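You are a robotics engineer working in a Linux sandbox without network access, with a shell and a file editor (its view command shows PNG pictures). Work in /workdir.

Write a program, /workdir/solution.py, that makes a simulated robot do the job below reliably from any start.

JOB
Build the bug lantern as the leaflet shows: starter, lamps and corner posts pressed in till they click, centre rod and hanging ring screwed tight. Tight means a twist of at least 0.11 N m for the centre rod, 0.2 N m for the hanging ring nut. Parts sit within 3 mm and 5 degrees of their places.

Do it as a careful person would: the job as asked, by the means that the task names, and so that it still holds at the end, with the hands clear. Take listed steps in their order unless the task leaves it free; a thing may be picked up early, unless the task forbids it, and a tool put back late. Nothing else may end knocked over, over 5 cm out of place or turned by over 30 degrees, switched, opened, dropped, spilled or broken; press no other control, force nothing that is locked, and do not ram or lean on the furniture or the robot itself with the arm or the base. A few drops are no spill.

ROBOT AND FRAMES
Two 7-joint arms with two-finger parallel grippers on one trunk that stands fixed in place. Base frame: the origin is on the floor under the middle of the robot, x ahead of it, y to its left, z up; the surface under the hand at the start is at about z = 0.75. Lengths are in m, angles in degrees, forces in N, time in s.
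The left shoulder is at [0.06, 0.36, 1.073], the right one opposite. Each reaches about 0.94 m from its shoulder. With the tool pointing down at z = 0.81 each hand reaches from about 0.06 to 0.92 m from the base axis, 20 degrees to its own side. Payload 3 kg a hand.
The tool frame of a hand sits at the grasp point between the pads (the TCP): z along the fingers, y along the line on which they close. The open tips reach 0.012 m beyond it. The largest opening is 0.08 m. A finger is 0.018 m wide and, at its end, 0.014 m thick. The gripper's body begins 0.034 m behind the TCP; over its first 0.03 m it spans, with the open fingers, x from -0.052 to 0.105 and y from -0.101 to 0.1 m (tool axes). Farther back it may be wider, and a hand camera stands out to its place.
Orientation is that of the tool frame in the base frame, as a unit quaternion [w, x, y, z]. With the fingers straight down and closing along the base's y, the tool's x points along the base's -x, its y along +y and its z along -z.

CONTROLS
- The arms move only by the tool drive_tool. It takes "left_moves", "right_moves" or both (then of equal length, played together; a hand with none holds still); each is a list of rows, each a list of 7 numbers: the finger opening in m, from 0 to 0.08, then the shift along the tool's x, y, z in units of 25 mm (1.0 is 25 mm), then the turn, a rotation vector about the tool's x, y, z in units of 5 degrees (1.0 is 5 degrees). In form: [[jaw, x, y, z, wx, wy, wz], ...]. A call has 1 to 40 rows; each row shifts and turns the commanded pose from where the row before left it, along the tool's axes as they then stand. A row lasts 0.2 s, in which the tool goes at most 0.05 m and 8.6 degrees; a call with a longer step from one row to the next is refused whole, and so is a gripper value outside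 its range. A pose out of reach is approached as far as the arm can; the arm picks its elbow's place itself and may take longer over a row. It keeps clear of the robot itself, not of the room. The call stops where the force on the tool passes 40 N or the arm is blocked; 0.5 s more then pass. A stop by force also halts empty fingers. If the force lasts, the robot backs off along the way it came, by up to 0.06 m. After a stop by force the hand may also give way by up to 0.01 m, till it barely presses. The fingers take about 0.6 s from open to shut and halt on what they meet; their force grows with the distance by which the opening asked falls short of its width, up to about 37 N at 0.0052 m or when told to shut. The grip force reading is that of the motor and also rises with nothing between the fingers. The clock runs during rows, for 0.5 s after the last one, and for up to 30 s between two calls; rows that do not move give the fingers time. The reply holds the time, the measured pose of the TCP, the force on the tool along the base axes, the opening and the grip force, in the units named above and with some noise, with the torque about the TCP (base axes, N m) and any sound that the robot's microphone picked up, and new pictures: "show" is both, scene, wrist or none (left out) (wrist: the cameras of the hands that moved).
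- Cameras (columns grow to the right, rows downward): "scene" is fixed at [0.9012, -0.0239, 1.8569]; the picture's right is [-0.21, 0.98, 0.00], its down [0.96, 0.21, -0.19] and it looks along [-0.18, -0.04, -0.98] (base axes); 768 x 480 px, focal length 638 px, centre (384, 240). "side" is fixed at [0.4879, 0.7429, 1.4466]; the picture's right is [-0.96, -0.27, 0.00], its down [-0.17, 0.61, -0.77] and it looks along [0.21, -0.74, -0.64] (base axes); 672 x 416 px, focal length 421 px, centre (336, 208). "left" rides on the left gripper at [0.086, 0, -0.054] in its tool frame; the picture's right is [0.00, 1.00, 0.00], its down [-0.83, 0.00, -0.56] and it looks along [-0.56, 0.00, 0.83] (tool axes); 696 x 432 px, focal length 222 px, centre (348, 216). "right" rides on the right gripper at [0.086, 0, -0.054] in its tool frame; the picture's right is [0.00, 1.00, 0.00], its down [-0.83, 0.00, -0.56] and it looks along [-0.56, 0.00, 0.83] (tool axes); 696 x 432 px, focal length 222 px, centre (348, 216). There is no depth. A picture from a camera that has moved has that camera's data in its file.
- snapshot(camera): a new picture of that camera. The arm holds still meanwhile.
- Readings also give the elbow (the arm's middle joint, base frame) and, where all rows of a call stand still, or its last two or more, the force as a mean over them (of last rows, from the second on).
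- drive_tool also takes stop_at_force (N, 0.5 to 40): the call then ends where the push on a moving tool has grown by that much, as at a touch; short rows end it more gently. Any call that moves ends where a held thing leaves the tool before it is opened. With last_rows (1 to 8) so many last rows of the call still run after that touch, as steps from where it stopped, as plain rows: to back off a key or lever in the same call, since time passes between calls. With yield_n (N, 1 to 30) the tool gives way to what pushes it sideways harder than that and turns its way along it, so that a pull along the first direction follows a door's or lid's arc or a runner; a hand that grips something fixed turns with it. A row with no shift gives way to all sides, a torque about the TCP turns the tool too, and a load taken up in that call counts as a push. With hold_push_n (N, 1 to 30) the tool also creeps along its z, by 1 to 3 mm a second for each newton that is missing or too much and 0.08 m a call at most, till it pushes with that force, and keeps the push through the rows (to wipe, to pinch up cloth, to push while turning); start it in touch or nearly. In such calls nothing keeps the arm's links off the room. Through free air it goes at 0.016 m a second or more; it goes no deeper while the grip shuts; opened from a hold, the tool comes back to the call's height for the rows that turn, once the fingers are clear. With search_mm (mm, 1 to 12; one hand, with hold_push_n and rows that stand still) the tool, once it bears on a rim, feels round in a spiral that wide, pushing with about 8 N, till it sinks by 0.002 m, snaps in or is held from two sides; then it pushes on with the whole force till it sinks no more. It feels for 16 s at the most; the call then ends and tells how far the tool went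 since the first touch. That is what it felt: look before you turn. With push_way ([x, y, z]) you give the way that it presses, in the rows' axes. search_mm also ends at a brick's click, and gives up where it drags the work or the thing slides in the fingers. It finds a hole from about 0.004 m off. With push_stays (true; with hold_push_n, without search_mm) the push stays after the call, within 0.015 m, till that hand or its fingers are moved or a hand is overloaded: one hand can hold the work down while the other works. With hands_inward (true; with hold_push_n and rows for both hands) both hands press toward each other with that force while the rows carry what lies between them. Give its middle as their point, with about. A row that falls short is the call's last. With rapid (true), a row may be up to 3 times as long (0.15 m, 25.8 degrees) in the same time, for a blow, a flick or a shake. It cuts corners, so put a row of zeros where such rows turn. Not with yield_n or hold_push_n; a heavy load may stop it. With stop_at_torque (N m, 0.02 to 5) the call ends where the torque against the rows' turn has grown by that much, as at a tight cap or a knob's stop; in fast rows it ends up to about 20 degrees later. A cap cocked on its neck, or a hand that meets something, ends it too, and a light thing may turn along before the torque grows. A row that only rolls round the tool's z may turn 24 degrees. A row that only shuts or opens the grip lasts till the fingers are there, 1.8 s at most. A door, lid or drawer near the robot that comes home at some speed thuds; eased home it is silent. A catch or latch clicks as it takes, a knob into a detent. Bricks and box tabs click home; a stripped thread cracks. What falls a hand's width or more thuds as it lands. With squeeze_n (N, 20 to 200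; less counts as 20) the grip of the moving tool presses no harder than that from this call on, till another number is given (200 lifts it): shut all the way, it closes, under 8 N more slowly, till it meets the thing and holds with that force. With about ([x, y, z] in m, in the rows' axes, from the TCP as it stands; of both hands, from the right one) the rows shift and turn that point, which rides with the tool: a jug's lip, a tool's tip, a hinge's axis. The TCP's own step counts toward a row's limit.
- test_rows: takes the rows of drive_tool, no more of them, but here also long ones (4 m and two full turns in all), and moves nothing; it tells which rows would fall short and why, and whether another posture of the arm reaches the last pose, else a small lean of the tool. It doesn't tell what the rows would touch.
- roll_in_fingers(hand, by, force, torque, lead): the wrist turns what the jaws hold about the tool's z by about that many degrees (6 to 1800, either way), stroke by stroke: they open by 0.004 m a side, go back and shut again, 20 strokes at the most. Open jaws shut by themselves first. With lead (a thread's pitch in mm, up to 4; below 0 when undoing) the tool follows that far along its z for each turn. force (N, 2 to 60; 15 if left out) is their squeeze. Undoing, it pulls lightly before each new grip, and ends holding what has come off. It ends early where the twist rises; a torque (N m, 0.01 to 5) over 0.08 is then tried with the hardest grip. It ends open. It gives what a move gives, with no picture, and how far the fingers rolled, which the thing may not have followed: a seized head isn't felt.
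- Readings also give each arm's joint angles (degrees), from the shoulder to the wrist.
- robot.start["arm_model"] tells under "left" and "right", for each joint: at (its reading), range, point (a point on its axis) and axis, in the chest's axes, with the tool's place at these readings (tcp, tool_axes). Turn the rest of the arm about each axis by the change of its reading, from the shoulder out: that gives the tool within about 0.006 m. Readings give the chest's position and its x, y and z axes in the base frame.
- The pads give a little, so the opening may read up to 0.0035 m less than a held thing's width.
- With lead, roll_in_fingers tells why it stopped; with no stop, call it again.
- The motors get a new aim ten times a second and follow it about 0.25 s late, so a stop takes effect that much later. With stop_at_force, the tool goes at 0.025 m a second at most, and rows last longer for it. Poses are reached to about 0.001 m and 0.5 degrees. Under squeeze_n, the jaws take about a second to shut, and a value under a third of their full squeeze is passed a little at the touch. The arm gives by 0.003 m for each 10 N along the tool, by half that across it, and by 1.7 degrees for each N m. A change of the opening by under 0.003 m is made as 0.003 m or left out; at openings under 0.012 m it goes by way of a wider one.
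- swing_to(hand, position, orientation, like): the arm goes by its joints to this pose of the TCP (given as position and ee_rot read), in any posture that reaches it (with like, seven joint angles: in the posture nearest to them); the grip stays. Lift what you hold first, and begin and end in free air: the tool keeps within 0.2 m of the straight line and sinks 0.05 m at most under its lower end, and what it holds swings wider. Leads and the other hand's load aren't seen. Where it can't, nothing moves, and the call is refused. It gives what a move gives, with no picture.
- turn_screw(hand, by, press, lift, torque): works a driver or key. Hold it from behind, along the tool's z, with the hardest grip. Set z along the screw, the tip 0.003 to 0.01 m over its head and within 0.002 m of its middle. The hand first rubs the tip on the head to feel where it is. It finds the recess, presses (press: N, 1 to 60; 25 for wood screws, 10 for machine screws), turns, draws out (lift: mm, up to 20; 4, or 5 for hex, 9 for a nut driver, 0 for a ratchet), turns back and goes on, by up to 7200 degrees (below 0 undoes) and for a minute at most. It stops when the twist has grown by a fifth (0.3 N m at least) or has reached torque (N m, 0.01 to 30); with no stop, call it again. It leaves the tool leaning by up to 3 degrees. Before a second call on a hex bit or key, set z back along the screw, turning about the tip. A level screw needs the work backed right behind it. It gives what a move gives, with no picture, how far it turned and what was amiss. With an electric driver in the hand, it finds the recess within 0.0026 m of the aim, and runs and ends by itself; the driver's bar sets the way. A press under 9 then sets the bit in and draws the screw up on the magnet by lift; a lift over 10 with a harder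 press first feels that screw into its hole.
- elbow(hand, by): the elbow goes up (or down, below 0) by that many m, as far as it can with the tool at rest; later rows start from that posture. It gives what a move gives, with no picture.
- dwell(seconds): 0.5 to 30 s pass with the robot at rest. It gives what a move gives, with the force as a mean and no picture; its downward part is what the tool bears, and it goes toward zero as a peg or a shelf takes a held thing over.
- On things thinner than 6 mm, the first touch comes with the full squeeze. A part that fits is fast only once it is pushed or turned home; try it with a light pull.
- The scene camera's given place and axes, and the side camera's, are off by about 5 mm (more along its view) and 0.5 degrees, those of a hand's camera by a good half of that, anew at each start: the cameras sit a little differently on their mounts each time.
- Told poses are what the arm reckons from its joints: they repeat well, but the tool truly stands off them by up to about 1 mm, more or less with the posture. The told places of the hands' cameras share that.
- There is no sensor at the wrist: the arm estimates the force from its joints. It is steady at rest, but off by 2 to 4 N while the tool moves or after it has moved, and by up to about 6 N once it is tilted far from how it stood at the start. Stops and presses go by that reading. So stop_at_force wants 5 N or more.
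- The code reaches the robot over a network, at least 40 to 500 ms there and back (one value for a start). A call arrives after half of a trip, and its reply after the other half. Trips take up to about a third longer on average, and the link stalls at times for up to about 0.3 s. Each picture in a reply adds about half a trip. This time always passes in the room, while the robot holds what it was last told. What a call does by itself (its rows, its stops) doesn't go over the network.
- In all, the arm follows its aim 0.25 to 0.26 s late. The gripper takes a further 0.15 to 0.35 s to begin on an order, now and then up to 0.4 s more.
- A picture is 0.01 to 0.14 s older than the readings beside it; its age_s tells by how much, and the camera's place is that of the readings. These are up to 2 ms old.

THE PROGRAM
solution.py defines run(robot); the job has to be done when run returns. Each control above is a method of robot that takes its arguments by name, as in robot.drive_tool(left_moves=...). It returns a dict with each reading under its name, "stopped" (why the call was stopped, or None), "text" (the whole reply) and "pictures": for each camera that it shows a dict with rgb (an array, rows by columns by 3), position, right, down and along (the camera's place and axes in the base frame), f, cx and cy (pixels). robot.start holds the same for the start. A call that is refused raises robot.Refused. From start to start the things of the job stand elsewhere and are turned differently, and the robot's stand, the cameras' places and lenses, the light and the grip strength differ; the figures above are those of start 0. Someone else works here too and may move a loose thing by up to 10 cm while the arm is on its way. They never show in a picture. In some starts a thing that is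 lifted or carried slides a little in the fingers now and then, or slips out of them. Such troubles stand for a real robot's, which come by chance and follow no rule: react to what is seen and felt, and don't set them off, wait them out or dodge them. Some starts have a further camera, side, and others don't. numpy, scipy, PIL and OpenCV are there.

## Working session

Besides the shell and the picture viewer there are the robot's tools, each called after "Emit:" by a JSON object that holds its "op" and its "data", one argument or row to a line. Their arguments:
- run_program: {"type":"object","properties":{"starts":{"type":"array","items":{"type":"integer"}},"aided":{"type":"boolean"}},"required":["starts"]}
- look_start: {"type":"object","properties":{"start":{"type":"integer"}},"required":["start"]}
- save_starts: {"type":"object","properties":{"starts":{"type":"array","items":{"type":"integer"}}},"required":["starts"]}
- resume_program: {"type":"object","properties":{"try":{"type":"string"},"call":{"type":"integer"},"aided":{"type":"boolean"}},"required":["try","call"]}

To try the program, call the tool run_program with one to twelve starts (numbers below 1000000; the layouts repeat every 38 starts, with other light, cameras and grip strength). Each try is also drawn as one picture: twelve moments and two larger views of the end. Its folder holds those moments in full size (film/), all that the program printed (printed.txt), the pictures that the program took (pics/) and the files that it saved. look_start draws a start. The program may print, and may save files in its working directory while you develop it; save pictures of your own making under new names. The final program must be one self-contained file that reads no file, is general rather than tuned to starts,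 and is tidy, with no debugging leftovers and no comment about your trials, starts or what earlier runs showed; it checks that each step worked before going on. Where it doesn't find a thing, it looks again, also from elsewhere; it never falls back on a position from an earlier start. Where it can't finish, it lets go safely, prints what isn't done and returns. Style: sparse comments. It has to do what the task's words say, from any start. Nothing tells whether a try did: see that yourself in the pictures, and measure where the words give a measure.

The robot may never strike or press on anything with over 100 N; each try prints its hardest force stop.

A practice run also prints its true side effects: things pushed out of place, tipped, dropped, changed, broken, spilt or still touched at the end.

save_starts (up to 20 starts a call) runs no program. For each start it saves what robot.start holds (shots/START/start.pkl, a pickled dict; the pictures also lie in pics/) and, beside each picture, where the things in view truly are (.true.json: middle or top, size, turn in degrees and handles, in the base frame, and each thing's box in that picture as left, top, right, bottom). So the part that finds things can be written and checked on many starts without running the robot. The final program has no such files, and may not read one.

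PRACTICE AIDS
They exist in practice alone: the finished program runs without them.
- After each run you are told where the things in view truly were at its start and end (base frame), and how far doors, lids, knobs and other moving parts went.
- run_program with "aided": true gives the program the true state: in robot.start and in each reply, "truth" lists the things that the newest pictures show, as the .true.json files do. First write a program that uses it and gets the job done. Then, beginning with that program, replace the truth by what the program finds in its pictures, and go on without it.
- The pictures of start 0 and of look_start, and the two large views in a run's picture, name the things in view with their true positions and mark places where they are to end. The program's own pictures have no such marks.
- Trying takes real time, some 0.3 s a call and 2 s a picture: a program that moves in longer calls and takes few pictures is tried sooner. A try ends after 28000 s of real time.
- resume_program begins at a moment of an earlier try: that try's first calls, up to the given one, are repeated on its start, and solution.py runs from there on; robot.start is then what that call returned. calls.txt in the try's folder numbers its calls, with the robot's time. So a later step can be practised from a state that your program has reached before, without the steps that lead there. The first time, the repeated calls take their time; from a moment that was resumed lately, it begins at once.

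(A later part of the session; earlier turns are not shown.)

```bash
cd /workdir; cat src/d_hand.py src/e_plan.py
```

```text
# ---------------------------------------------------------------- arms and hands

class Setback(Exception):
    """A step did not go as planned."""


class Arm:
    """One arm's kinematics, for many postures at once."""

    def __init__(self, start, name):
        model = start['arm_model'][name]
        chest = frame(1000 * np.array(start['chest position']), *start['chest axes'])
        self.zero = np.array(model['at'], float)
        self.points = apply(chest, 1000 * np.array(model['point']))
        self.axes = unit(np.array(model['axis']) @ chest[:3, :3].T)
        self.tool = chest @ frame(1000 * np.array(model['tcp']), *model['tool_axes'])
        self.low, self.high = (np.array(model['range']) + [9, -9]).T
        self.low[3] = 34

    def forward(self, joints):
        """The tool's pose, and a point and the direction of each joint's axis."""
        R, t, points, axes = np.tile(np.eye(3), (len(joints), 1, 1)), np.zeros((len(joints), 3)), [], []
        for p, a, angle in zip(self.points, self.axes, np.radians(joints - self.zero).T[:, :, None, None]):
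            points.append(R @ p + t)
            axes.append(R @ a)
            K = np.cross(np.eye(3), a)
            R = R @ (np.eye(3) + np.sin(angle) * K + (1 - np.cos(angle)) * K @ K)
            t = points[-1] - R @ p
        T = np.tile(np.eye(4), (len(joints), 1, 1))
        T[:, :3, :3], T[:, :3, 3] = R, t
        return T @ self.tool, np.stack(points, 1), np.stack(axes, 1)

    def guess(self, goals):
        reach = goals[:, :3, 3] - 200 * goals[:, :3, 2] - self.points[0]
        joints = np.tile([0.0, 30, 0, 80, 0, 70, 0], (len(goals), 1))
        joints[:, 0] = np.degrees(np.arctan2(reach[:, 1], reach[:, 0])) * np.sign(self.axes[0, 2])
        T, _, axes = self.forward(joints)
        rest = Rotation.from_matrix(goals[:, :3, :3] @ T[:, :3, :3].transpose(0, 2, 1)).as_quat()
        roll = 2 * np.degrees(np.arctan2((rest[:, :3] * axes[:, 6]).sum(1), rest[:, 3]))
        middle = (self.low[6] + self.high[6]) / 2
        joints[:, 6] = np.clip(middle + wrap(roll - middle), self.low[6], self.high[6])
        return joints

    def solve(self, goals, joints=None):
        """Joint angles for the goals, and by how much the tool then misses each."""
        joints = self.guess(goals) if joints is None else np.tile(joints, (len(goals), 1))
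        for _ in range(30):
            T, points, axes = self.forward(joints)
            swing = Rotation.from_matrix(goals[:, :3, :3] @ T[:, :3, :3].transpose(0, 2, 1)).as_rotvec()
            error = np.hstack([goals[:, :3, 3] - T[:, :3, 3], 300 * swing])
            if abs(error).max() < 0.05:
                break
            J = np.concatenate([np.cross(axes, T[:, None, :3, 3] - points), 300 * axes], 2)
            for _ in range(2):
                step = np.degrees(J @ np.linalg.solve(J.transpose(0, 2, 1) @ J + 100 * np.eye(6), error[..., None]))[..., 0]
                J = J * ~((joints <= self.low) & (step < 0) | (joints >= self.high) & (step > 0))[..., None]
            step /= np.maximum(1, abs(step).max(1, keepdims=True) / 15)
            joints = np.clip(joints + step, self.low, self.high)
        return joints, np.linalg.norm(error, axis=1)

    def knuckles(self, joints):
        """Middles of balls of radius LINK that cover the wrist and the forearm."""
        T, points, axes = self.forward(joints)
        wrist, back = points[:, 5], unit(points[:, 3] - points[:, 5])
        balls = [wrist + d * back + s * axes[:, 5] for d in (0, 90, 180, 280) for s in (-40, 40)]
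        return np.stack(balls + [(wrist + T[:, :3, 3] - 207 * T[:, :3, 2]) / 2], 1)


class Hand:
    def __init__(self, robot, name):
        self.robot, self.name, self.side = robot, name, 1 if name == 'left' else -1
        self.arm, self.camera, self.jaw = Arm(robot.start, name), Camera(), 80.0
        self.part = self.grip = self.source = self.taken = None
        self.clicks = 0
        self.read(robot.start)

    def read(self, reply):
        w, x, y, z = reply[self.name + '_ee_rot']
        self.pose = frame(1000 * np.array(reply[self.name + '_position']), *Rotation.from_quat([x, y, z, w]).as_matrix().T)
        self.joints = np.array(reply[self.name + '_joint angles'])
        self.gap = 1000 * reply[self.name + '_finger_gap']
        self.force = np.array(reply[self.name + '_wrist_force'])
        self.torque = np.array(reply[self.name + '_torque'])
        self.stopped = reply['stopped'] or ''
        self.clicks += 'snap' in str(reply.get('heard'))

    def rows(self, poses, stride=45.0):
        rows, here = [], self.pose
        for goal in poses:
            d = untwist(inv(here) @ goal)
            count = int(max(np.linalg.norm(d[:3]) / stride, np.linalg.norm(d[3:]) / 8.2)) + 1
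            rows += [np.r_[d[:3] @ turn(d[3:], k / count)[:3, :3], d[3:]] / count for k in range(count)]
            here = goal
        return rows

    def scaled(self, rows):
        jaw = min(float(self.jaw), 80) / 1000
        return {self.name + '_moves': [[jaw, *(row / [25, 25, 25, 5, 5, 5]).tolist()] for row in rows]}

    def drive(self, rows, still=0, **options):
        """Plays the rows. Returns whether a stop that was asked for ended them."""
        rows = list(rows) + [np.zeros(6)] * still
        for first in range(0, len(rows), 40):
            self.read(self.robot.drive_tool(**self.scaled(rows[first:first + 40]), **options))
            if 'left the tool' in self.stopped or (self.stopped and not options):
                raise Setback(f'the {self.name} hand {self.stopped}')
            if self.stopped:
                return True
        return False

    def move(self, *poses, stride=45.0, still=0, **options):
        return self.drive(self.rows(poses, stride), still, **options)

    def lift(self, height):
        self.move(above(self.pose, height), still=2)

    def roll(self, angle, **options):
        count = int(abs(angle) / 23) + 1
        return self.drive([np.r_[np.zeros(5), angle / count]] * count, **options)

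    def lower(self, goal, beyond, slack, force=6):
        """Comes down to the goal or until something bears. Returns how far above the goal it ended."""
        for _ in range(4):
            before = self.pose[2, 3]
            stopped = self.move(above(goal, -beyond), stop_at_force=force)
            if not stopped or self.pose[2, 3] - goal[2, 3] < slack or before - self.pose[2, 3] < 1:
                break
        return self.pose[2, 3] - goal[2, 3]

    def feel(self):
        """Feels round for the opening that the held part stands over."""
        self.drive([], 6, hold_push_n=9, search_mm=5, push_way=(-self.pose[2, :3]).tolist())

    def press(self, clicks, idle):
        """Pushes straight down, giving way sideways, until there has been a further click."""
        start, pushed = self.pose[:3, 3], np.zeros(3)
        while self.clicks == clicks and pushed[2] > -45:
            spare = 39 - np.linalg.norm(self.force)
            step = np.r_[np.clip(0.15 * (self.force - idle)[:2], -1, 1), -9 if spare < 2 else -min(3, spare / 2.5)]
            pushed += step
            if self.move(shift(step) @ self.pose, stop_at_force=40):
                return
        self.move(shift(self.pose[:3, 3] - start - pushed) @ self.pose)

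    def tug(self):
        """Whether the held part stays where it is under a light pull."""
        self.drive([], 2)
        before = self.pose[2, 3]
        self.lift(4)
        rise = self.pose[2, 3] - before
        note('  tug', round(rise, 2))  # dev
        self.lift(-4)
        return rise < 2.5

    def swing(self, goal):
        x, y, z, w = Rotation.from_matrix(goal[:3, :3]).as_quat().tolist()
        like = self.arm.solve(goal[None])[0][0].tolist()
        self.read(self.robot.swing_to(hand=self.name, position=(goal[:3, 3] / 1000).tolist(), orientation=[w, x, y, z], like=like))
        self.drive([], 2)

    def falls_short(self, poses):
        rows = self.rows(poses)
        return len(rows) <= 40 and 'short by' in self.robot.test_rows(**self.scaled(rows))['text']

    def open(self, width):
        self.jaw = width
        self.drive([], 1)

    def look(self):
        view = View(self.robot.snapshot(camera=self.name)['pictures'][self.name], self.camera, self.gap)
        self.pose = view.tool
        return view

    def bodies(self):
        return [(BODY, self.pose)] + finger_bodies(self.pose, self.gap)


# ---------------------------------------------------------------- planning

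FIRST_TURN, STROKE = 60.0, 180.0
THREAD, HOVER = 6.0, 55.0


@dataclass(eq=False)
class Thing:
    """Its place is in the frame of its holder (a hand or another thing) if it has one; None while it is lost."""
    kind: Kind
    place: np.ndarray = None
    holder: object = None
    done: bool = False

    @property
    def pose(self):
        return self.place if self.holder is None else self.holder.pose @ self.place

    @property
    def known(self):
        return self.place is not None and (not isinstance(self.holder, Thing) or self.holder.known)

    def put(self, pose, holder=None):
        self.holder, self.place = holder, pose if holder is None else inv(holder.pose) @ pose


@dataclass(eq=False)
class Grip:
    """tool is the tool's pose in the part's frame. The jaws come at it turned by skew, and square it up as they shut.
    With a drag (x, y, angle) the fingertips only press on the part."""
    tool: np.ndarray
    spot: Spot
    cost: float
    skew: float = 0.0
    drag: tuple = None

    def at(self, pose):
        tool = pose @ self.tool
        return spun(tool, tool[:3, 3], Z, self.skew) if self.skew else tool

    @property
    def opening(self):
        return min(80.0, self.spot.width + 12 + abs(self.skew) / 2.5)

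    @property
    def release(self):
        return self.spot.width + 6


@dataclass(eq=False)
class Placing:
    """seat is the part's pose in the holder's frame; the hand lets go when the part is `early` mm above it."""
    holder: Thing
    seat: np.ndarray
    early: float
    cost: float


@functools.cache
def hand_volume(gap):
    """The boxes of the fingers and those of the rest of the hand."""
    fingers = np.array(FINGER_BOXES) + [0, 0, gap / 2, gap / 2, 0, 0]
    return np.vstack([fingers, fingers[:, [0, 1, 3, 2, 4, 5]] * [1, 1, -1, -1, 1, 1]]), np.array(HAND_BOXES) + [-2, 2] * 3


def room(points, tool, gap, most=12.0):
    """How far the hand at this pose stays from the points, up to `most`."""
    local = tool[:3, :3].T.astype(np.float32) @ points.T - (tool[:3, 3] @ tool[:3, :3]).astype(np.float32)[:, None]
    local = local[:, (local[2] < 11 + most) & (abs(local[0]) < 116 + most) & (abs(local[1]) < 106 + most)]
    fingers, body = hand_volume(round(gap))
    for boxes, p in ((fingers, local[:, abs(local[0]) < 10 + most]), (body, local[:, local[2] < most - 32])):
        x, y, z = (np.maximum(boxes[:, 2 * k, None] - p[k], p[k] - boxes[:, 2 * k + 1, None]) for k in range(3))
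        most = np.maximum(np.maximum(x, y), z).min(initial=most)
    return float(most)


def headroom(tool, gap):
    """The heights of the fingers and of the rest of the hand above the table."""
    return [(boxes.reshape(-1, 3, 2) * tool[2, :3, None]).min(2).sum(1).min() + tool[2, 3] - TABLE for boxes in hand_volume(round(gap))]


def skin_of(bodies):
    return np.vstack([apply(T, shape.skin) for shape, T in bodies] or [np.zeros(3)]).astype(np.float32)


def pointing(target, way, lean):
    """A pose at the target whose camera and wrist lie toward the horizontal direction `way`."""
    return shift(target) @ turn(Z, np.degrees(np.arctan2(way[1], way[0]))) @ turn(Y, lean) @ turn(X, 180)


def dragged(tool, move):
    """The stages of a shift along x and y with a turn about the tool, as transforms in the base frame."""
    return [shift(s * move[0], s * move[1], 0) @ spun(UP, tool[:3, 3], Z, s * move[2]) for s in np.arange(1, 9) / 8]


def all_grips(kind, pose=UP):
    level = np.cross(Z, pose[:3, 2]) @ pose[:3, :3]
    levelled = turn(Z, np.degrees(np.arctan2(level[1], level[0])) if np.linalg.norm(level) > 0.3 else 0)
    leans = [turn(Y, lean) @ turn(X, 180) for lean in (*range(-180, 180, 15), -127, -53, 53, 127)]
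    return [Grip(shift(spot.x, 0, spot.z) @ (levelled if spot.spins is ROUND else UP) @ spin @ lean, spot, spot.cost)
            for spot in kind.spots for spin in spot.spins for lean in leans]


def standing(kind, grip):
    """How the part has to be tilted for the hand to stand it up with this grip; None if that cannot be done."""
    for tilt in (0, kind.rights):
        pose = turn(unit(np.cross(Z, grip.tool[:3, 2])), tilt)
        tool = above(pose, TABLE - apply(pose, kind.shape.skin)[:, 2].min()) @ grip.tool
        fingers, body = headroom(tool, grip.release)
        if tool[2, 2] < -0.55 and fingers > 2 and body > 8:
            return pose
    return None


class Planner:
    def __init__(self, hands, things):
        self.hands, self.things, self.failed = hands, things, []
        self.base, self.rack, self.tray, self.leaflet, *self.parts = things

    def other(self, hand):
        return self.hands[hand is self.hands[0]]

    def bodies(self, *without):
        return [(t.kind.shape, t.pose) for t in self.things if t.known and t not in without and t.holder not in without]

    def has_failed(self, hand, pose):
        """Whether the hand has come to grief at this pose, or over it."""
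        return any(h is hand and np.linalg.norm((T - pose)[:2, 3]) + apart(T, pose)[1] < 8 and -5 < (T - pose)[2, 3] < 130
                   for h, T in self.failed)

    def strain(self, hand, tools, gaps, points, stroke=0.0, lean=64.0):
        """How awkward each pose is for the hand, coming down from above; infinite where it cannot be done."""
        leans = angle_between(tools[:, :3, 2], -Z)
        costs, upright = np.full(len(tools), np.inf), np.flatnonzero(leans < lean)
        if not len(upright):
            return costs
        keys = np.c_[tools[upright].reshape(-1, 16), gaps[upright]].round(2) + 0.0
        _, first, back = np.unique(keys, axis=0, return_index=True, return_inverse=True)
        poses, gaps = tools[upright[first]], gaps[upright[first]]
        joints, miss = hand.arm.solve(poses)
        end, balls = joints[:, 6] - hand.side * stroke, hand.arm.knuckles(joints)
        links = np.minimum(cKDTree(points).query(balls, distance_upper_bound=LINK + 30)[0], balls[..., 2] - TABLE).min(1) - LINK
        margin = np.minimum(joints - hand.arm.low, hand.arm.high - joints)
        found = np.maximum(0, [15, 15, 15, 22, 15, 15, 15] - margin).sum(1) / 7 + abs(joints[:, 6] - hand.joints[6]) / 500
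        found += np.maximum(0, -hand.side * poses[:, 1, 3] - 120) / 20
        found[(miss > 1) | (links < 0) | (end < hand.arm.low[6]) | (end > hand.arm.high[6])] = np.inf
        near = points[np.linalg.norm(points[:, :2] - poses[:, :2, 3].mean(0), axis=1) < 330]
        for i in np.flatnonzero(found < np.inf):
            fingers, body = headroom(poses[i], gaps[i])
            free = 0.0 if fingers < 1 or self.has_failed(hand, poses[i]) else min(body, 12.0)
            for height in (0, 14, 40):
                free = room(near, above(poses[i], height), gaps[i], free) if free > 0.5 else free
            found[i] += 6 / (free + 0.5) + 12 / (links[i] + 4) if free > 0.5 else np.inf
        costs[upright] = found[back.ravel()] + leans[upright] / 30 + np.maximum(0, leans[upright] - 50) / 5
        return costs

    @staticmethod
    def floor(part, pose):
        return apply(pose, part.kind.shape.skin)[:, 2].min() - TABLE

    def reaches(self, part, skews=(18, -18, 30, -30)):
        """The grips on a resting part that come from above with level jaws and keep off its support."""
        pose, floor, grips = part.pose, self.floor(part, part.pose), []
        for grip in all_grips(part.kind, pose):
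            tool = pose @ grip.tool
            if tool[2, 2] < -0.45 and abs(tool[2, 1]) < 0.14:
                finger = headroom(tool, grip.opening)[0]
                lift = max(0, floor + 2.2 - finger)
                turns = (0, *skews) if grip.spot.amid and abs(pose[2, 2]) < 0.2 else (0,)
                grips += [Grip(inv(pose) @ above(tool, lift + extra), grip.spot, grip.cost + extra / 3 + (skew / 9) ** 2, skew)
                          for extra in (0, 4)[:1 + (finger < floor + 8)] if lift + extra < 14 for skew in turns]
        return grips

    @staticmethod
    def touches(part):
        """Ways to set the fingertips on the back of a lying part."""
        pose, grips = part.pose, []
        skin, spots = apply(pose, part.kind.shape.skin), [spot for spot in part.kind.spots if spot.amid and abs(pose[2, 2]) < 0.2]
        for spot, side, lean, short in itertools.product(spots[:1], (1, -1), (30, 45, 52), (0, 4, 8)):
            point, way = apply(pose, [spot.x, 0, spot.z]), side * unit(np.cross(pose[:3, 2], Z))
            top = skin[np.linalg.norm((skin - point)[:, :2], axis=1) < 28, 2].max()
            tool = pointing([*(point - short * way)[:2], top + 3], way, -lean) @ shift(8.75, 0, -10)
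            grips.append(Grip(inv(pose) @ tool, replace(spot, width=8), 55 + 2 * short + abs(lean - 45) / 5))
        return grips

    def drags(self, hand, part):
        """Ways to drag a part that lies beyond any grip to where it can be gripped."""
        start, points, grips, ways = part.pose, skin_of(self.bodies(part)), self.reaches(part), []
        tree, skin = cKDTree(points[points[:, 2] > TABLE + self.floor(part, start) + 2, :2]), apply(start, part.kind.shape.skin[::5])
        least = min(8, tree.query(skin[:, :2])[0].min() - 1)
        for touch in self.ranked(hand, self.touches(part), part)[:1]:
            tool = start @ touch.tool
            moves = [move for move in itertools.product(range(-60, 31, 15), range(-90, 91, 30), range(-70, 71, 14))
                     if tree.query(np.vstack([apply(T, skin) for T in dragged(tool, move)])[:, :2])[0].min() > least]
            stages = np.reshape([dragged(tool, move)[1::2] for move in moves], (-1, 4, 4))
            costs = self.strain(hand, stages @ tool, np.full(len(stages), touch.opening), points).reshape(-1, 4).max(1)
            ends = stages[3::4] @ start
            lengthwise = abs(ends[:, :3, 2] @ unit(tool[:3, 3] - hand.arm.points[0]))
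            for i in [i for i in np.argsort(costs / 20 - lengthwise + RNG.random(len(moves)) / 2)[:25] if costs[i] < np.inf]:
                part.put(ends[i])
                ways += [replace(touch, cost=touch.cost + costs[i] / 2 + g.cost + np.linalg.norm(moves[i]) / 40, drag=moves[i])
                         for g in self.ranked(hand, grips, part)[:1]]
            part.put(start)
        return ways

    def ranked(self, hand, grips, part, stroke=0.0):
        """Those of the grips that the hand can take on the part, easiest first."""
        costs = self.strain(hand, np.reshape([g.at(part.pose) for g in grips], (-1, 4, 4)),
                            np.array([g.opening for g in grips]), skin_of(self.bodies()), stroke)
        return sorted((replace(g, cost=g.cost + c) for g, c in zip(grips, costs) if c < np.inf), key=lambda g: g.cost)

    def picks(self, hand, part):
        return self.ranked(hand, self.reaches(part), part)

    def placings(self, hand, part, grips, holder, seats=None):
        """For each grip, the easiest way to set the part into a free seat of the base or the rack, or None."""
        kind, taken = part.kind, [t.place[:3, 3] for t in self.things if t.holder is holder]
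        seats = seats or [seat @ S for seat in (kind.seats if holder is self.base else RACK_SLOTS.get(kind.name, ()))
                          for S in kind.turns if all(np.linalg.norm(seat[:3, 3] - p) > 12 for p in taken)]
        ways = list(itertools.product(seats, (0, 4, 7) if kind.shape is GRID else (0,)))
        if not ways or not grips:
            return [None] * len(grips)
        gaps, points = np.repeat([g.release for g in grips], len(ways)), skin_of(self.bodies(part))
        poses, tools = np.array([above(holder.pose @ seat, early) for seat, early in ways]), np.array([g.tool for g in grips])
        costs = np.max([self.strain(hand, (poses @ turn(Z, -angle) @ tools[:, None]).reshape(-1, 4, 4), gaps, points, lean=kind.lean)
                        for angle in (0, FIRST_TURN)[:1 + (kind.fastening == 'screw')]], 0).reshape(len(grips), -1)
        far_first = [-0.01, 0.04 * hand.side * (kind.shape is LAMP), 0]
        costs += [3 + early / 7 + holder.pose[:3, :3] @ seat[:3, 3] @ far_first for seat, early in ways]
        costs[[kind.fastening == 'press' and np.hypot(*g.tool[:2, 3]) > 7 for g in grips]] = np.inf
        return [Placing(holder, *ways[row.argmin()], row.min()) if row.min() < np.inf else None for row in costs]

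    def prospects(self, hand, part, grips):
        """The grips, costed by what follows: a seat, standing the part up or just turning it round."""
        leans = [angle_between((part.pose @ g.tool)[:3, 2], -Z) for g in grips]
        return [replace(g, cost=g.cost + (p.cost if p else 50 + lean / 5 if standing(part.kind, g) is None else 25))
                for g, p, lean in zip(grips, self.placings(hand, part, grips, self.base), leans) if p or part.holder is None]

    def choose_pick(self, parts):
        """The part, hand and grip that lead to a seat most easily."""
        pairs = list(itertools.product(parts, self.hands))
        ways = [(part, hand, g) for part, hand in pairs for g in self.prospects(hand, part, self.picks(hand, part))]
        if all(g.cost > 50 for _, _, g in ways):
            ways += [(part, hand, g) for part, hand in pairs if part.holder is None for g in self.drags(hand, part)]
        if not ways:
            self.failed.clear()
            raise Setback(f'there is no way to take the {parts[0].kind.name}')
        return min(ways, key=lambda way: way[2].cost)

    def grounded(self, thing, pose, within=5.0, tilt=8.0):
        """The pose set down flat on the table or in the tray beneath it, if it is nearly so."""
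        shape = thing.kind.shape
        middle = apply(pose, shape.middle)
        up = max((pose[:3, :3] @ rest[2, :3] for rest in thing.kind.rests), key=lambda up: up[2])
        if angle_between(up, Z) < tilt:
            pose = spun(pose, middle, unit(np.cross(up, Z)), angle_between(up, Z))
        in_tray = thing in self.parts and any((abs(apply(inv(t.pose), middle)[:2]) < [124, 164]).all()
                                              for t in (self.rack, self.tray) if t.known)
        drop = apply(pose, shape.skin)[:, 2].min() - TABLE - 4 * in_tray
        return above(pose, -drop * (drop < within))

    def free_places(self, hand, rest, points):
        """Poses like the given one, in every yaw, in which the held part would lie clear of everything."""
        part, shape, tree = hand.part, hand.part.kind.shape, cKDTree(points[points[:, 2] > TABLE + 6, :2])
        (x, right, _), left = self.tray.pose[:3, 3], self.rack.pose[1, 3]
        sites = np.array(list(itertools.product(x + np.arange(-100, 200, 12), np.arange(right - 144, left + 145, 12), [TABLE])))
        far = np.maximum(np.linalg.norm((sites - hand.arm.points[0])[:, :2], axis=1) - 700, 0)
        for yaw in range(0, 360, 20):
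            lying = turn(Z, yaw) @ shift(-apply(rest, shape.middle)) @ rest
            free = tree.query(sites[:, None, :2] + apply(lying, shape.skin[::len(shape.skin) // 40])[:, :2])[0].min(1)
            merit = np.where((free > 9) & (far < 150), np.minimum(free, 45) - far / 5 + 6 * RNG.random(len(sites)), -np.inf)
            for _ in range(3):
                if merit.max() > -np.inf:
                    site = sites[merit.argmax()]
                    merit[np.linalg.norm(sites - site, axis=1) < 45] = -np.inf
                    T = self.grounded(part, shift(site) @ lying, 100)
                    yield above(T, max(0, self.floor(part, T) + 2 - headroom(T @ hand.grip.tool, hand.grip.release)[0]))

    def laying(self, hand):
        """The pose in which to set the held part down so that it is easiest to go on from there."""
        part, points = hand.part, skin_of(self.bodies(hand.part))
        held, best = part.place, (np.inf, None)
        for rest in (hand.source, standing(part.kind, hand.grip)):
            if rest is None:
                continue
            poses, onward = list(self.free_places(hand, rest, points)), {}
            costs = self.strain(hand, np.reshape(poses, (-1, 4, 4)) @ hand.grip.tool, np.full(len(poses), hand.grip.release), points)
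            for i in np.flatnonzero(costs < np.inf):
                part.put(self.grounded(part, poses[i], 100, 30))
                onward = onward or {h: self.prospects(h, part, self.reaches(part, ())) for h in self.hands}
                after = [g.cost for h in self.hands for g in self.ranked(h, onward[h], part)]
                best = min(best, (costs[i] / 2 + min(after, default=100) + RNG.random(), poses[i]), key=lambda way: way[0])
        part.place, part.holder = held, hand
        return best[1]

    def wrench(self, part):
        """The hand and grip for turning a started part from above."""
        spot = part.kind.spots[0]
        grips = [Grip(shift(0, 0, spot.z) @ spin @ turn(X, 180), spot, 0.0) for spin in spot.spins]
        ways = [(hand, g) for hand in self.hands for g in self.ranked(hand, grips, part, STROKE)]
        if not ways:
            self.failed.clear()
            raise Setback(f'there is no way to turn the {part.kind.name}')
        return min(ways, key=lambda way: way[1].cost + apart(way[0].pose, part.pose)[0] / 200)

    def arm_room(self, hand, poses, joints, stance=None):
        """How far the hand and its arm stay from the other one, as that stands or at the given pose and joint angles."""
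        other = self.other(hand)
        pose, angles = stance or (other.pose, other.joints)
        load = [(other.part.kind.shape, other.part.pose)] if other.part else []
        points = skin_of([(BODY, pose)] + finger_bodies(pose, other.gap) + load)[::4]
        mine, theirs = hand.arm.knuckles(joints).reshape(-1, 3), other.arm.knuckles(angles[None])[0]
        hand_to_arm = min(room(theirs.astype(np.float32), T, 80, 100 + LINK) for T in poses) - LINK
        arm_to_arm = np.linalg.norm(mine[:, None] - theirs, axis=2).min() - 2 * LINK
        if hand.part:
            carried = skin_of([(hand.part.kind.shape, T @ hand.part.place) for T in poses])[::5]
            hand_to_arm = min(hand_to_arm, room(carried, pose, 80, 100))
        return min(hand_to_arm, arm_to_arm, cKDTree(points).query(mine)[0].min() - LINK,
                   *[room(points, T, 80, 100) for T in poses])

    def route(self, hand, goal, berth=35.0):
        """Poses that lead up, across and down to the goal, clear of everything; None if there are none."""
        points = skin_of(self.bodies(*[h.part for h in self.hands if h.part]))
        tree, load = cKDTree(points), apply(hand.part.place, hand.part.kind.shape.skin[::3]) if hand.part else np.zeros((1, 3))
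        for level in max(hand.pose[2, 3], goal[2, 3]) + np.arange(0, 260, 25):
            a, b = (above(T, level - T[2, 3]) for T in (hand.pose, goal))
            first, last = hand.arm.solve(a[None], hand.joints), hand.arm.solve(b[None])
            steps = np.linspace(0, 1, 60)[:, None]
            joints = first[0] + steps * (last[0] - first[0])
            poses = hand.arm.forward(joints)[0]
            ends = [untwist(inv(P) @ T) * (miss < 2) for P, T, miss in ((poses[0], a, first[1]), (poses[-1], b, last[1]))]
            poses = np.array([P @ twist(ends[0] + s * (ends[1] - ends[0])) for P, s in zip(poses, steps)])
            length = np.r_[0, np.cumsum([max(np.divide(apart(*pair), (44, 8))) for pair in zip(poses, poses[1:])])]
            keep = np.searchsorted(length, np.linspace(0, length[-1], int(1.25 * length[-1]) + 2) - 1e-9)
            poses, joints = poses[keep], joints[keep]
            if (tree.query(np.vstack([apply(T, load) for T in poses]), distance_upper_bound=30)[0].min() > 22
                    and tree.query(hand.arm.knuckles(joints), distance_upper_bound=LINK + 30)[0].min() > LINK + 15
                    and all(room(points, T, 80, 20) >= 20 for T in poses)):
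                joints = np.vstack([joints, hand.arm.solve(goal[None], joints[-1])[0]])
                return [*poses, goal] if self.arm_room(hand, [*poses[1:], goal], joints[1:]) > berth else None
        return None
```

```bash
cd /workdir; cat src/f_job.py
```

```text
# ---------------------------------------------------------------- the job

STEPS = {'centre rod': 1, 'starter': 1, 'lamp': 2, 'wire grid': 2, 'corner post': 4, 'guard panel': 4, 'roof': 1,
         'hanging ring': 1}
AREA, TRAY_AREA, LEAFLET_AREA = (560, 1000, -600, 640), (620, 860, -500, 600), (880, 1150, -300, 400)
LOOKOUTS = ((650, 280), (800, 330), (730, 90))

# How far a part may have slid in the fingers, along and round the tool's axes: hardly, a little, a lot.
SLIDES = ([1.2, 0.4, 1.2, 0.6, 1.2, 0.6], [4, 0.7, 6, 1, 7, 1], [6, 2, 8, 6, 14, 8])


def around(pose):
    x, y = pose[:2, 3]
    return x - 150, x + 150, y - 150, y + 150


class Job(Planner):
    def __init__(self, robot):
        names = ['base', 'rack', 'tray', 'leaflet'] + [name for name, count in STEPS.items() for _ in range(count)]
        super().__init__([Hand(robot, 'left'), Hand(robot, 'right')], [Thing(KINDS[name]) for name in names])
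        self.robot, self.wholes, self.shaken, self.middle = robot, {}, False, 0.0
        for name, slots in {**RACK_SLOTS, 'centre rod': [ROD_SLOT]}.items():
            for part, slot in zip(self.all(name), slots):
                part.holder, part.place = self.rack if name in RACK_SLOTS else self.tray, slot

    def all(self, name):
        return [part for part in self.parts if part.kind.name == name]

    # ------------------------------------------------------------ seeing

    def whole(self, thing):
        """The thing's kind, with whatever stands in it as part of its shape."""
        contents = [(part.kind.shape, part.place) for part in self.parts if part.holder is thing]
        key = [place.tobytes() for _, place in contents]
        if contents and self.wholes.get(thing, (None,))[0] != key:
            self.wholes[thing] = key, replace(thing.kind, shape=joined([(thing.kind.shape, UP)] + contents))
        return self.wholes[thing][1] if contents else thing.kind

    def look(self, hand):
        view = hand.look()
        view.blockers += self.other(hand).bodies()
        log_view(self, hand, view)  # dev
        return view

    def refit(self, thing, views):
        """Corrects the pose of a resting thing from the pictures. Returns how well it shows there."""
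        pose, credit = track(self.whole(thing), thing.pose, views, self.bodies(thing))
        log_fit(self, thing, pose, credit)  # dev
        if credit > CREDIT:
            thing.put(pose)
        return credit

    def showing(self, part, views):
        """How well a part shows in its seat or slot."""
        credit = max(settle(part.kind, part.pose, [view], self.bodies(part), 1.2, 1.2, 0.8)[1] for view in views)
        note('  showing', part.kind.name, '%.2f' % credit, versus(part.kind, part.pose))  # dev
        return credit

    def seek(self, thing, views, region=AREA, least=CREDIT, tries=3):
        """Searches the pictures for a thing that shows better than `least`. Returns whether it was found."""
        kind, others = self.whole(thing), self.bodies(thing)
        rivals = [self.rack, self.tray] if thing in (self.rack, self.tray) else self.all(kind.name)
        taken, best = [t.pose for t in rivals if t is not thing and t.known], (None, least)
        for _ in range(tries):
            pose, credit = search(kind, views, region, others, taken)
            if pose is not None and thing is self.base:
                pose, credit = max((settle(kind, pose @ S, views, others, 1) for S in HALVES), key=lambda f: f[1])
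            log_fit(self, thing, pose, credit, 'seek')  # dev
            best = (pose, credit) if credit > best[1] else best
            if best[1] > GOOD + 0.05:
                break
        if best[0] is not None:
            thing.put(self.grounded(thing, best[0]))
            self.refit(thing, views)
        return best[0] is not None

    def look_from(self, hand, x, y, height=240, way=-X):
        shoulder = hand.arm.points[0][:2]
        reach = np.array([x, y]) - shoulder
        hand.jaw = hand.jaw if hand.part else 80
        self.travel(hand, pointing([*(shoulder + reach * min(1, 725 / np.linalg.norm(reach))), TABLE + height], way, 0))
        return self.look(hand)

    def look_round(self, offset=0.0):
        views = []
        for hand in self.hands:
            if not hand.part:
                views += [self.look_from(hand, x + offset, self.middle + hand.side * (y + offset)) for x, y in LOOKOUTS]
                self.park(hand)
        return views

    def survey(self):
        first = [View(self.robot.start['pictures'][hand.name], hand.camera, hand.gap) for hand in self.hands]
        for view in first:
            calibrate([view])
        if self.seek(self.base, first, tries=1):
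            self.middle = self.base.pose[1, 3]
        views = self.look_round() + first
        if not self.seek(self.base, views):
            self.require(self.base)
        for hand in self.hands:
            calibrate([view for view in views if view.source is hand.camera], self.base.pose)
        self.refit(self.base, views)
        log_mounts(self)  # dev
        roof, = self.all('roof')
        self.seek(roof, views)
        for thing in (self.rack, self.tray):
            if not self.seek(thing, views, TRAY_AREA):
                self.require(thing)
        self.middle = (self.rack.pose[1, 3] + self.tray.pose[1, 3]) / 2
        self.seek(self.leaflet, views, LEAFLET_AREA)
        loose = [roof] + self.all('lamp') + self.all('starter') + self.all('hanging ring')
        for part in [part for part in loose if not self.seek(part, views)]:
            self.find(part)

    def tune(self, hand):
        """Calibrates the hand's camera on the base, seen from all round."""
        x, y = self.base.pose[:2, 3]
        views = [self.look_from(hand, x, y, height, way) for way, height in ((-X, 190), (Y, 120), (X, 190), (-Y, 120))
                 if hand.arm.solve(pointing([x, y, TABLE + height], way, 0)[None])[1][0] < 1]
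        self.confirm(self.base, views[-1:])
        calibrate(views, self.base.pose)
        log_mounts(self)  # dev
        self.park(hand)

    def find(self, thing, least=CREDIT):
        """Looks for a thing round its last place, and then all over the table. Returns whether it was found."""
        if thing.known:
            x, y = thing.pose[:2, 3]
            hand = min(self.hands, key=lambda h: (bool(h.part), h.side * (self.middle - y)))
            views = [self.look_from(hand, x + dx, y + dy) for dx, dy in ((-40, -70), (30, 70))]
            if self.seek(thing, views, around(thing.pose), max(least, GOOD - 0.1)):
                return True
        return any(self.seek(thing, self.look_round(offset), AREA, least) for offset in (-30, 30))

    def require(self, thing):
        if not self.find(thing):
            thing.place = None if thing in self.parts else thing.place
            raise Setback(f'the {thing.kind.name} is nowhere to be seen')

    def look_again(self, part):
        """Finds a part afresh. One that stood in a slot or seat is taken to be there unless it shows elsewhere."""
        self.require(part.holder or part)
        if part.holder:
            x, y = part.pose[:2, 3]
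            if self.showing(part, [self.look_from(self.hands[int(y < self.middle)], x, y, 270)]) < GOOD:
                self.find(part, GOOD)

    def confirm(self, thing, views):
        """Makes sure that a thing is still where it was seen, and finds it if it is not."""
        outer = thing.holder or thing
        before, credit = outer.pose, self.refit(outer, views)
        if credit < GOOD or (thing is not outer and self.showing(thing, views) < GOOD):
            if not self.seek(outer, views, around(before), max(CREDIT, credit + 0.05), 1) and credit < CREDIT:
                self.require(outer)
                raise Setback(f'the {outer.kind.name} was not where it had been')
        if not alike(outer.kind, before, outer.pose, 15, 15):
            raise Setback(f'the {outer.kind.name} had moved')

    def sight(self, hand, views):
        """Measures how the part lies in the fingers."""
        part, best = hand.part, (0.15, hand.part.pose, 0)
        shape, others = part.kind.shape, self.bodies(part)
        for k, sigma in enumerate(SLIDES):
            if k < 2 or best[0] < 0.45:
                pose, quality, _ = fit(shape, hand.pose @ hand.taken, views, others, sigma, hand.pose)
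                log_sight(self, hand, k, pose, quality)  # dev
                best = max(best, (quality - 0.05 * k, pose, k), key=lambda f: f[0])
        part.put(best[1], hand)
        hand.taken = part.place if best[2] else hand.taken
        hand.grip = replace(hand.grip, tool=inv(part.place))

    def register(self, view, thing):
        """Corrects the view's own pose so that it shows the thing where the other hand's camera saw it."""
        seen, credit = settle(self.whole(thing), thing.pose, [view], self.bodies(thing), 1.5, 0.5)
        note('  watcher', untwist(inv(thing.pose) @ seen), round(credit, 2))  # dev
        if credit > CREDIT:
            view.tool = thing.pose @ inv(seen) @ view.tool

    def measure(self, hand, watcher, holder):
        """Measures the held part and its future holder against each other."""
        own, *side = (self.look(h) for h in (hand, watcher) if h)
        if hand.part.kind.shape is ROOF:  # it hides the lantern from its own hand's camera
            self.sight(hand, [own])
            for view in side:
                self.register(view, hand.part)
                self.confirm(holder, [view])
        else:
            self.confirm(holder, [own])
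            for view in side:
                self.register(view, holder)
            self.sight(hand, [own] + side)

    # ------------------------------------------------------------ moving

    def travel(self, hand, goal):
        path = self.route(hand, goal)
        if path is None:
            self.park(self.other(hand))
            path = self.route(hand, goal)
        if path is None:
            self.failed.append((hand, goal))
            raise Setback(f'the {hand.name} hand has no free way')
        hand.move(*path, still=2)
        if apart(hand.pose, goal)[0] > 6:
            hand.swing(goal)

    def park(self, hand):
        path = self.route(hand, pointing([500, self.middle / 2 + hand.side * 500, TABLE + 290], -X, 0), 0.0)
        if path:
            hand.move(*path)

    def watcher(self, worker, goals):
        """Brings the other hand's camera to where it sees the lantern from the side. Returns that hand, or None."""
        hand, centre = self.other(worker), self.base.pose[:3, 3]
        ways = [apply(turn(Z, -hand.side * angle), -X) for angle in (60, 85, 35, 110)]
        stands = [pointing(centre + r * way + 200 * Z, way, 30) for r in (230, 290) for way in ways]
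        work, sightline = worker.arm.solve(np.array(goals), worker.joints)[0], unit(goals[0][:2, 0])

        def drawback(stand):
            offset = (stand[:3, 3] - centre)[:2]
            return abs(unit(offset) @ sightline) + np.linalg.norm(offset) / 200 + 0.3 * (apart(stand, hand.pose)[0] > 25)

        for stand in sorted(stands, key=drawback):
            joints, miss = hand.arm.solve(stand[None])
            if miss[0] < 1 and self.arm_room(worker, goals, work, (stand, joints[0])) > 35:
                if apart(stand, hand.pose)[0] < 25:
                    return hand
                path = self.route(hand, stand)
                if path:
                    hand.jaw = 80
                    hand.move(*path, still=2)
                    return hand
        self.park(hand)
        return None

    # ------------------------------------------------------------ taking

    def approach(self, hand, part, grip):
        log_pick(self, hand, part, grip)  # dev
        over = above(grip.at(part.pose), HOVER)
        hand.jaw = 80 if room(skin_of(self.bodies()), over, 80) > 8 else grip.opening
        self.travel(hand, over)
        self.confirm(part, [self.look(hand)])

    def seize(self, hand, part, grip):
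        goal, name = grip.at(part.pose), part.kind.name
        if not self.ranked(hand, [grip], part):
            raise Setback(f'the {name} lies otherwise than it seemed to')
        self.failed.append((hand, goal))
        if hand.falls_short([above(goal, 45), goal]):
            raise Setback(f'the {name} is out of reach')
        hand.open(grip.opening)
        hand.move(above(goal, 45))
        if hand.lower(goal, 0, 2.5, 8) < 2.5:
            hand.open(0)
        if hand.jaw or not max(1.2, grip.spot.width - 4) < hand.gap < grip.spot.width + 4 + abs(grip.skew) / 3:
            note('bad grip', hand.jaw, hand.gap)  # dev
            hand.open(grip.opening)
            hand.lift(HOVER)
            self.look_again(part)
            raise Setback(f'the jaws missed the {name}')
        self.failed.pop()
        error = twist(untwist(inv(hand.pose) @ goal) * [1, 0, 1, 0, 1, 0])
        hand.source, hand.taken = part.pose, error @ inv(grip.tool)
        hand.part, hand.grip = part, Grip(inv(hand.taken), grip.spot, 0.0)
        part.place, part.holder = hand.taken, hand

    def drag(self, hand, part, grip):
        goal = grip.at(part.pose)
        hand.open(grip.opening)
        hand.move(above(goal, 20))
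        hand.lower(goal, 12, 0)
        stages, start = dragged(goal, grip.drag), hand.pose
        hand.move(*[T @ start for T in stages], stride=5, hold_push_n=8, push_way=(-start[2, :3]).tolist())
        part.put(stages[-1] @ part.pose)
        hand.move(shift(-30 * unit(hand.pose[:2, 2]), 70) @ hand.pose)
        note('DRAGGED', grip.drag, versus(part.kind, part.pose))  # dev
        self.require(part)

    def let_go(self, hand, holder=None):
        hand.part.put(hand.part.pose, holder)
        hand.part = None
        hand.open(hand.grip.release)

    def lay_down(self, hand):
        """Moves the held part to a resting place from which it is easier to take."""
        part = hand.part
        hand.lift(30)
        self.sight(hand, [self.look(hand)])
        pose = self.laying(hand)
        if pose is None:
            raise Setback(f'there is no place to lay the {part.kind.name}')
        goal = pose @ hand.grip.tool
        note('LAY', part.kind.name, brief(pose))  # dev
        self.travel(hand, above(goal, 25))
        self.sight(hand, [self.look(hand)])
        goal = pose @ hand.grip.tool
        hand.move(above(goal, 12))
        hand.lower(goal, 0, 3)
        self.let_go(hand)
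        part.put(self.grounded(part, pose, 100, 30))
        hand.open(hand.grip.opening)
        hand.lift(60)

    # ------------------------------------------------------------ fitting

    def line_up(self, hand, watcher, placing):
        """Brings the held part just over its seat. Returns the tool's pose for letting go."""
        part = hand.part
        for _ in range(3):
            self.measure(hand, watcher, placing.holder)
            goal = above(placing.holder.pose @ placing.seat, placing.early) @ inv(part.place)
            if not self.placings(hand, part, [hand.grip], placing.holder, [placing.seat])[0]:
                raise Setback(f'the {part.kind.name} has shifted in the fingers')
            sideways, angle = np.linalg.norm((goal - hand.pose)[:2, 3]), apart(goal, hand.pose)[1]
            note('  line up', (goal - hand.pose)[:3, 3], round(angle, 1))  # dev
            over = above(goal, part.kind.depth + 8 - placing.early)
            hand.move(over, still=2)
            if max(apart(over, hand.pose)) > 3:
                self.failed.append((hand, goal))
                raise Setback(f'the seat of the {part.kind.name} is out of reach')
            if sideways < 2.5 and angle < 2:
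                break
        return goal

    @staticmethod
    def enter(hand, goal, placing, fastening):
        """Lowers the held part into its seat and makes it fast there. Returns whether that worked."""
        part, clicks, idle = hand.part, hand.clicks, hand.force
        beyond, slack = 0 if placing.early else 3, 5 if fastening == 'press' else min(2.7, 0.55 * part.kind.depth)
        short = hand.lower(goal, beyond, slack)
        note('  lowered', round(short, 1))  # dev
        if short > slack and hand.clicks == clicks:
            hand.feel()
            short = hand.lower(above(hand.pose, (goal - hand.pose)[2, 3]), beyond, slack)
            note('  felt', round(short, 1), (hand.pose - goal)[:2, 3])  # dev
        if short > slack:
            return False
        if fastening == 'press':
            hand.press(clicks, idle)
            note('  pressed', hand.clicks - clicks)  # dev
            return hand.clicks > clicks or hand.tug()
        if fastening == 'screw':
            hand.move(*[spun(above(hand.pose, -1), part.pose[:3, 3], Z, -a) for a in np.linspace(0, FIRST_TURN, 13)])
            hand.tug()  # dev
        return True

    def insert(self, hand, placing):
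        part, kind, holder = hand.part, hand.part.kind, placing.holder
        fastening = kind.fastening if holder is self.base else 'loose'
        end = placing.seat @ turn(Z, -FIRST_TURN * (fastening == 'screw'))
        goals = [holder.pose @ seat @ inv(part.place) for seat in (placing.seat, end)]
        log_placing(self, hand, placing)  # dev
        self.travel(hand, above(goals[0], kind.depth + 20))
        watcher = self.watcher(hand, goals) if holder is self.base else None
        for attempt in range(3):
            goal = self.line_up(hand, watcher, placing)
            goal = dev_offset(hand, goal, attempt)  # dev
            if self.enter(hand, goal, placing, fastening):
                break
            hand.lift(max(8, (goal - hand.pose)[2, 3] + kind.depth + 8))
        else:
            self.failed.append((hand, goal))
            raise Setback(f'the {kind.name} does not go in')
        self.let_go(hand, holder)
        part.place = end
        hand.lift(45)
        if self.showing(part, [self.look(h) for h in (hand, watcher) if h]) < CREDIT:
            self.look_again(part)
        part.done = part.holder is self.base and fastening != 'screw'
        note('DONE' if part.holder is self.base else 'BACK', kind.name)  # dev

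    def tighten(self, part):
        """Screws a started part down, stroke by stroke."""
        seat, (hand, grip) = part.place, self.wrench(part)
        self.approach(hand, part, grip)
        first = self.base.pose
        hand.roll(STROKE)
        self.confirm(part, [self.look(hand)])
        hand.roll(-STROKE)
        note('  two sides', (first - self.base.pose)[:3, 3])  # dev
        self.base.put(shift((first - self.base.pose)[:3, 3] / 2) @ self.base.pose)
        self.seize(hand, part, grip)
        start = hand.pose
        try:
            for stroke in range(14):
                if stroke:
                    hand.open(16 if part.kind.shape is ROD else 44)
                    hand.roll(-STROKE)
                    hand.move(above(start, -min(stroke / 2, THREAD)))
                    hand.open(0)
                if hand.roll(STROKE, **({} if part.kind.shape is ROD else {'stop_at_torque': 0.3})):
                    break
            screw_trial(self, hand, part, stroke)  # dev
        finally:
            self.let_go(hand, self.base)
            part.place = shift(0, 0, part.kind.seats[0][2, 3] - THREAD) @ turn(Z, yaw_of(part.place))
            hand.lift(45)
        hub_trial(self, hand, part)  # dev
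        part.done = True

    def draw_in_base(self):
        """Slides the base to the near end of the gap between the trays, where both hands reach all of it."""
        middle = (self.rack.pose[:3, 3] + self.tray.pose[:3, 3]) / 2
        pose = self.base.pose
        goal = shift(middle[0] - 55, middle[1], pose[2, 3]) @ turn(Z, 90 * round(yaw_of(pose) / 90))
        if np.linalg.norm((goal - pose)[:2, 3]) < 20:
            return
        ways = [(hand, g) for hand in self.hands for g in self.picks(hand, self.base)]
        hand, grip = min(ways, key=lambda way: way[1].cost)
        self.approach(hand, self.base, grip)
        self.seize(hand, self.base, grip)
        end = goal @ inv(self.base.place)
        try:
            hand.move(shift((hand.pose - end)[0, 3], 0, 0) @ end, end, stride=12)
        finally:
            self.let_go(hand)
            self.base.put(self.grounded(self.base, self.base.pose))
            hand.lift(60)
        self.confirm(self.base, [self.look(hand)])

    def put_away(self, hand, holders):
        for holder in holders:
            placing, = self.placings(hand, hand.part, [hand.grip], holder)
            if placing:
                return self.insert(hand, placing)
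        self.lay_down(hand)

    def advance(self, name):
        """Takes the next step toward fitting the parts of this name."""
        parts = [part for part in self.all(name) if not part.done]
        for hand in self.hands:
            if hand.part:
                return self.put_away(hand, [self.base, self.rack])
        if parts[0].holder is self.base:
            return self.tighten(parts[0])
        if not any(part.known for part in parts):
            self.require(parts[0])
        part, hand, grip = self.choose_pick([part for part in parts if part.known])
        self.approach(hand, part, grip)
        (self.drag if grip.drag else self.seize)(hand, part, grip)

    def take_stock(self):
        """After a setback: looks for what has left the fingers."""
        for hand in self.hands:
            hand.drive([], 2)
            part = hand.part
            if part and hand.gap < 1.2:
                part.put(part.pose)
                hand.part = None
                hand.open(30)
                self.require(part)

    def persist(self, step, done=lambda: True, setbacks=8):
        for _ in range(24):
            try:
                if self.shaken:
                    self.take_stock()
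                    self.shaken = False
                step()
                if done():
                    return
            except (Setback, self.robot.Refused) as setback:
                note(f'SETBACK: {setback}')  # dev
                self.shaken, setbacks = True, setbacks - 1
                if not setbacks:
                    raise
        raise Setback('a step does not come to an end')

    def build(self):
        self.persist(self.survey, setbacks=2)
        self.persist(self.draw_in_base)
        for hand in self.hands:
            self.persist(lambda: self.tune(hand))
        for name, count in STEPS.items():
            for left in reversed(range(count)):
                self.persist(lambda: self.advance(name), lambda: sum(not part.done for part in self.all(name)) <= left)

    def withdraw(self):
        for hand in self.hands:
            with contextlib.suppress(Setback, self.robot.Refused):
                if hand.part:
                    self.put_away(hand, [self.rack])
            with contextlib.suppress(Setback, self.robot.Refused):
                if hand.part:
                    hand.lower(above(hand.pose, TABLE + 15 - hand.pose[2, 3]), 0, 3)
                    self.let_go(hand)
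                self.park(hand)


def run(robot):
    job = Job(robot)
    try:
        job.build()
    except (Setback, robot.Refused) as setback:
        undone = [part.kind.name for part in job.parts if not part.done]
        print(f'Stopped: {setback}. Not fitted: {", ".join(undone)}.')
    job.withdraw()
```

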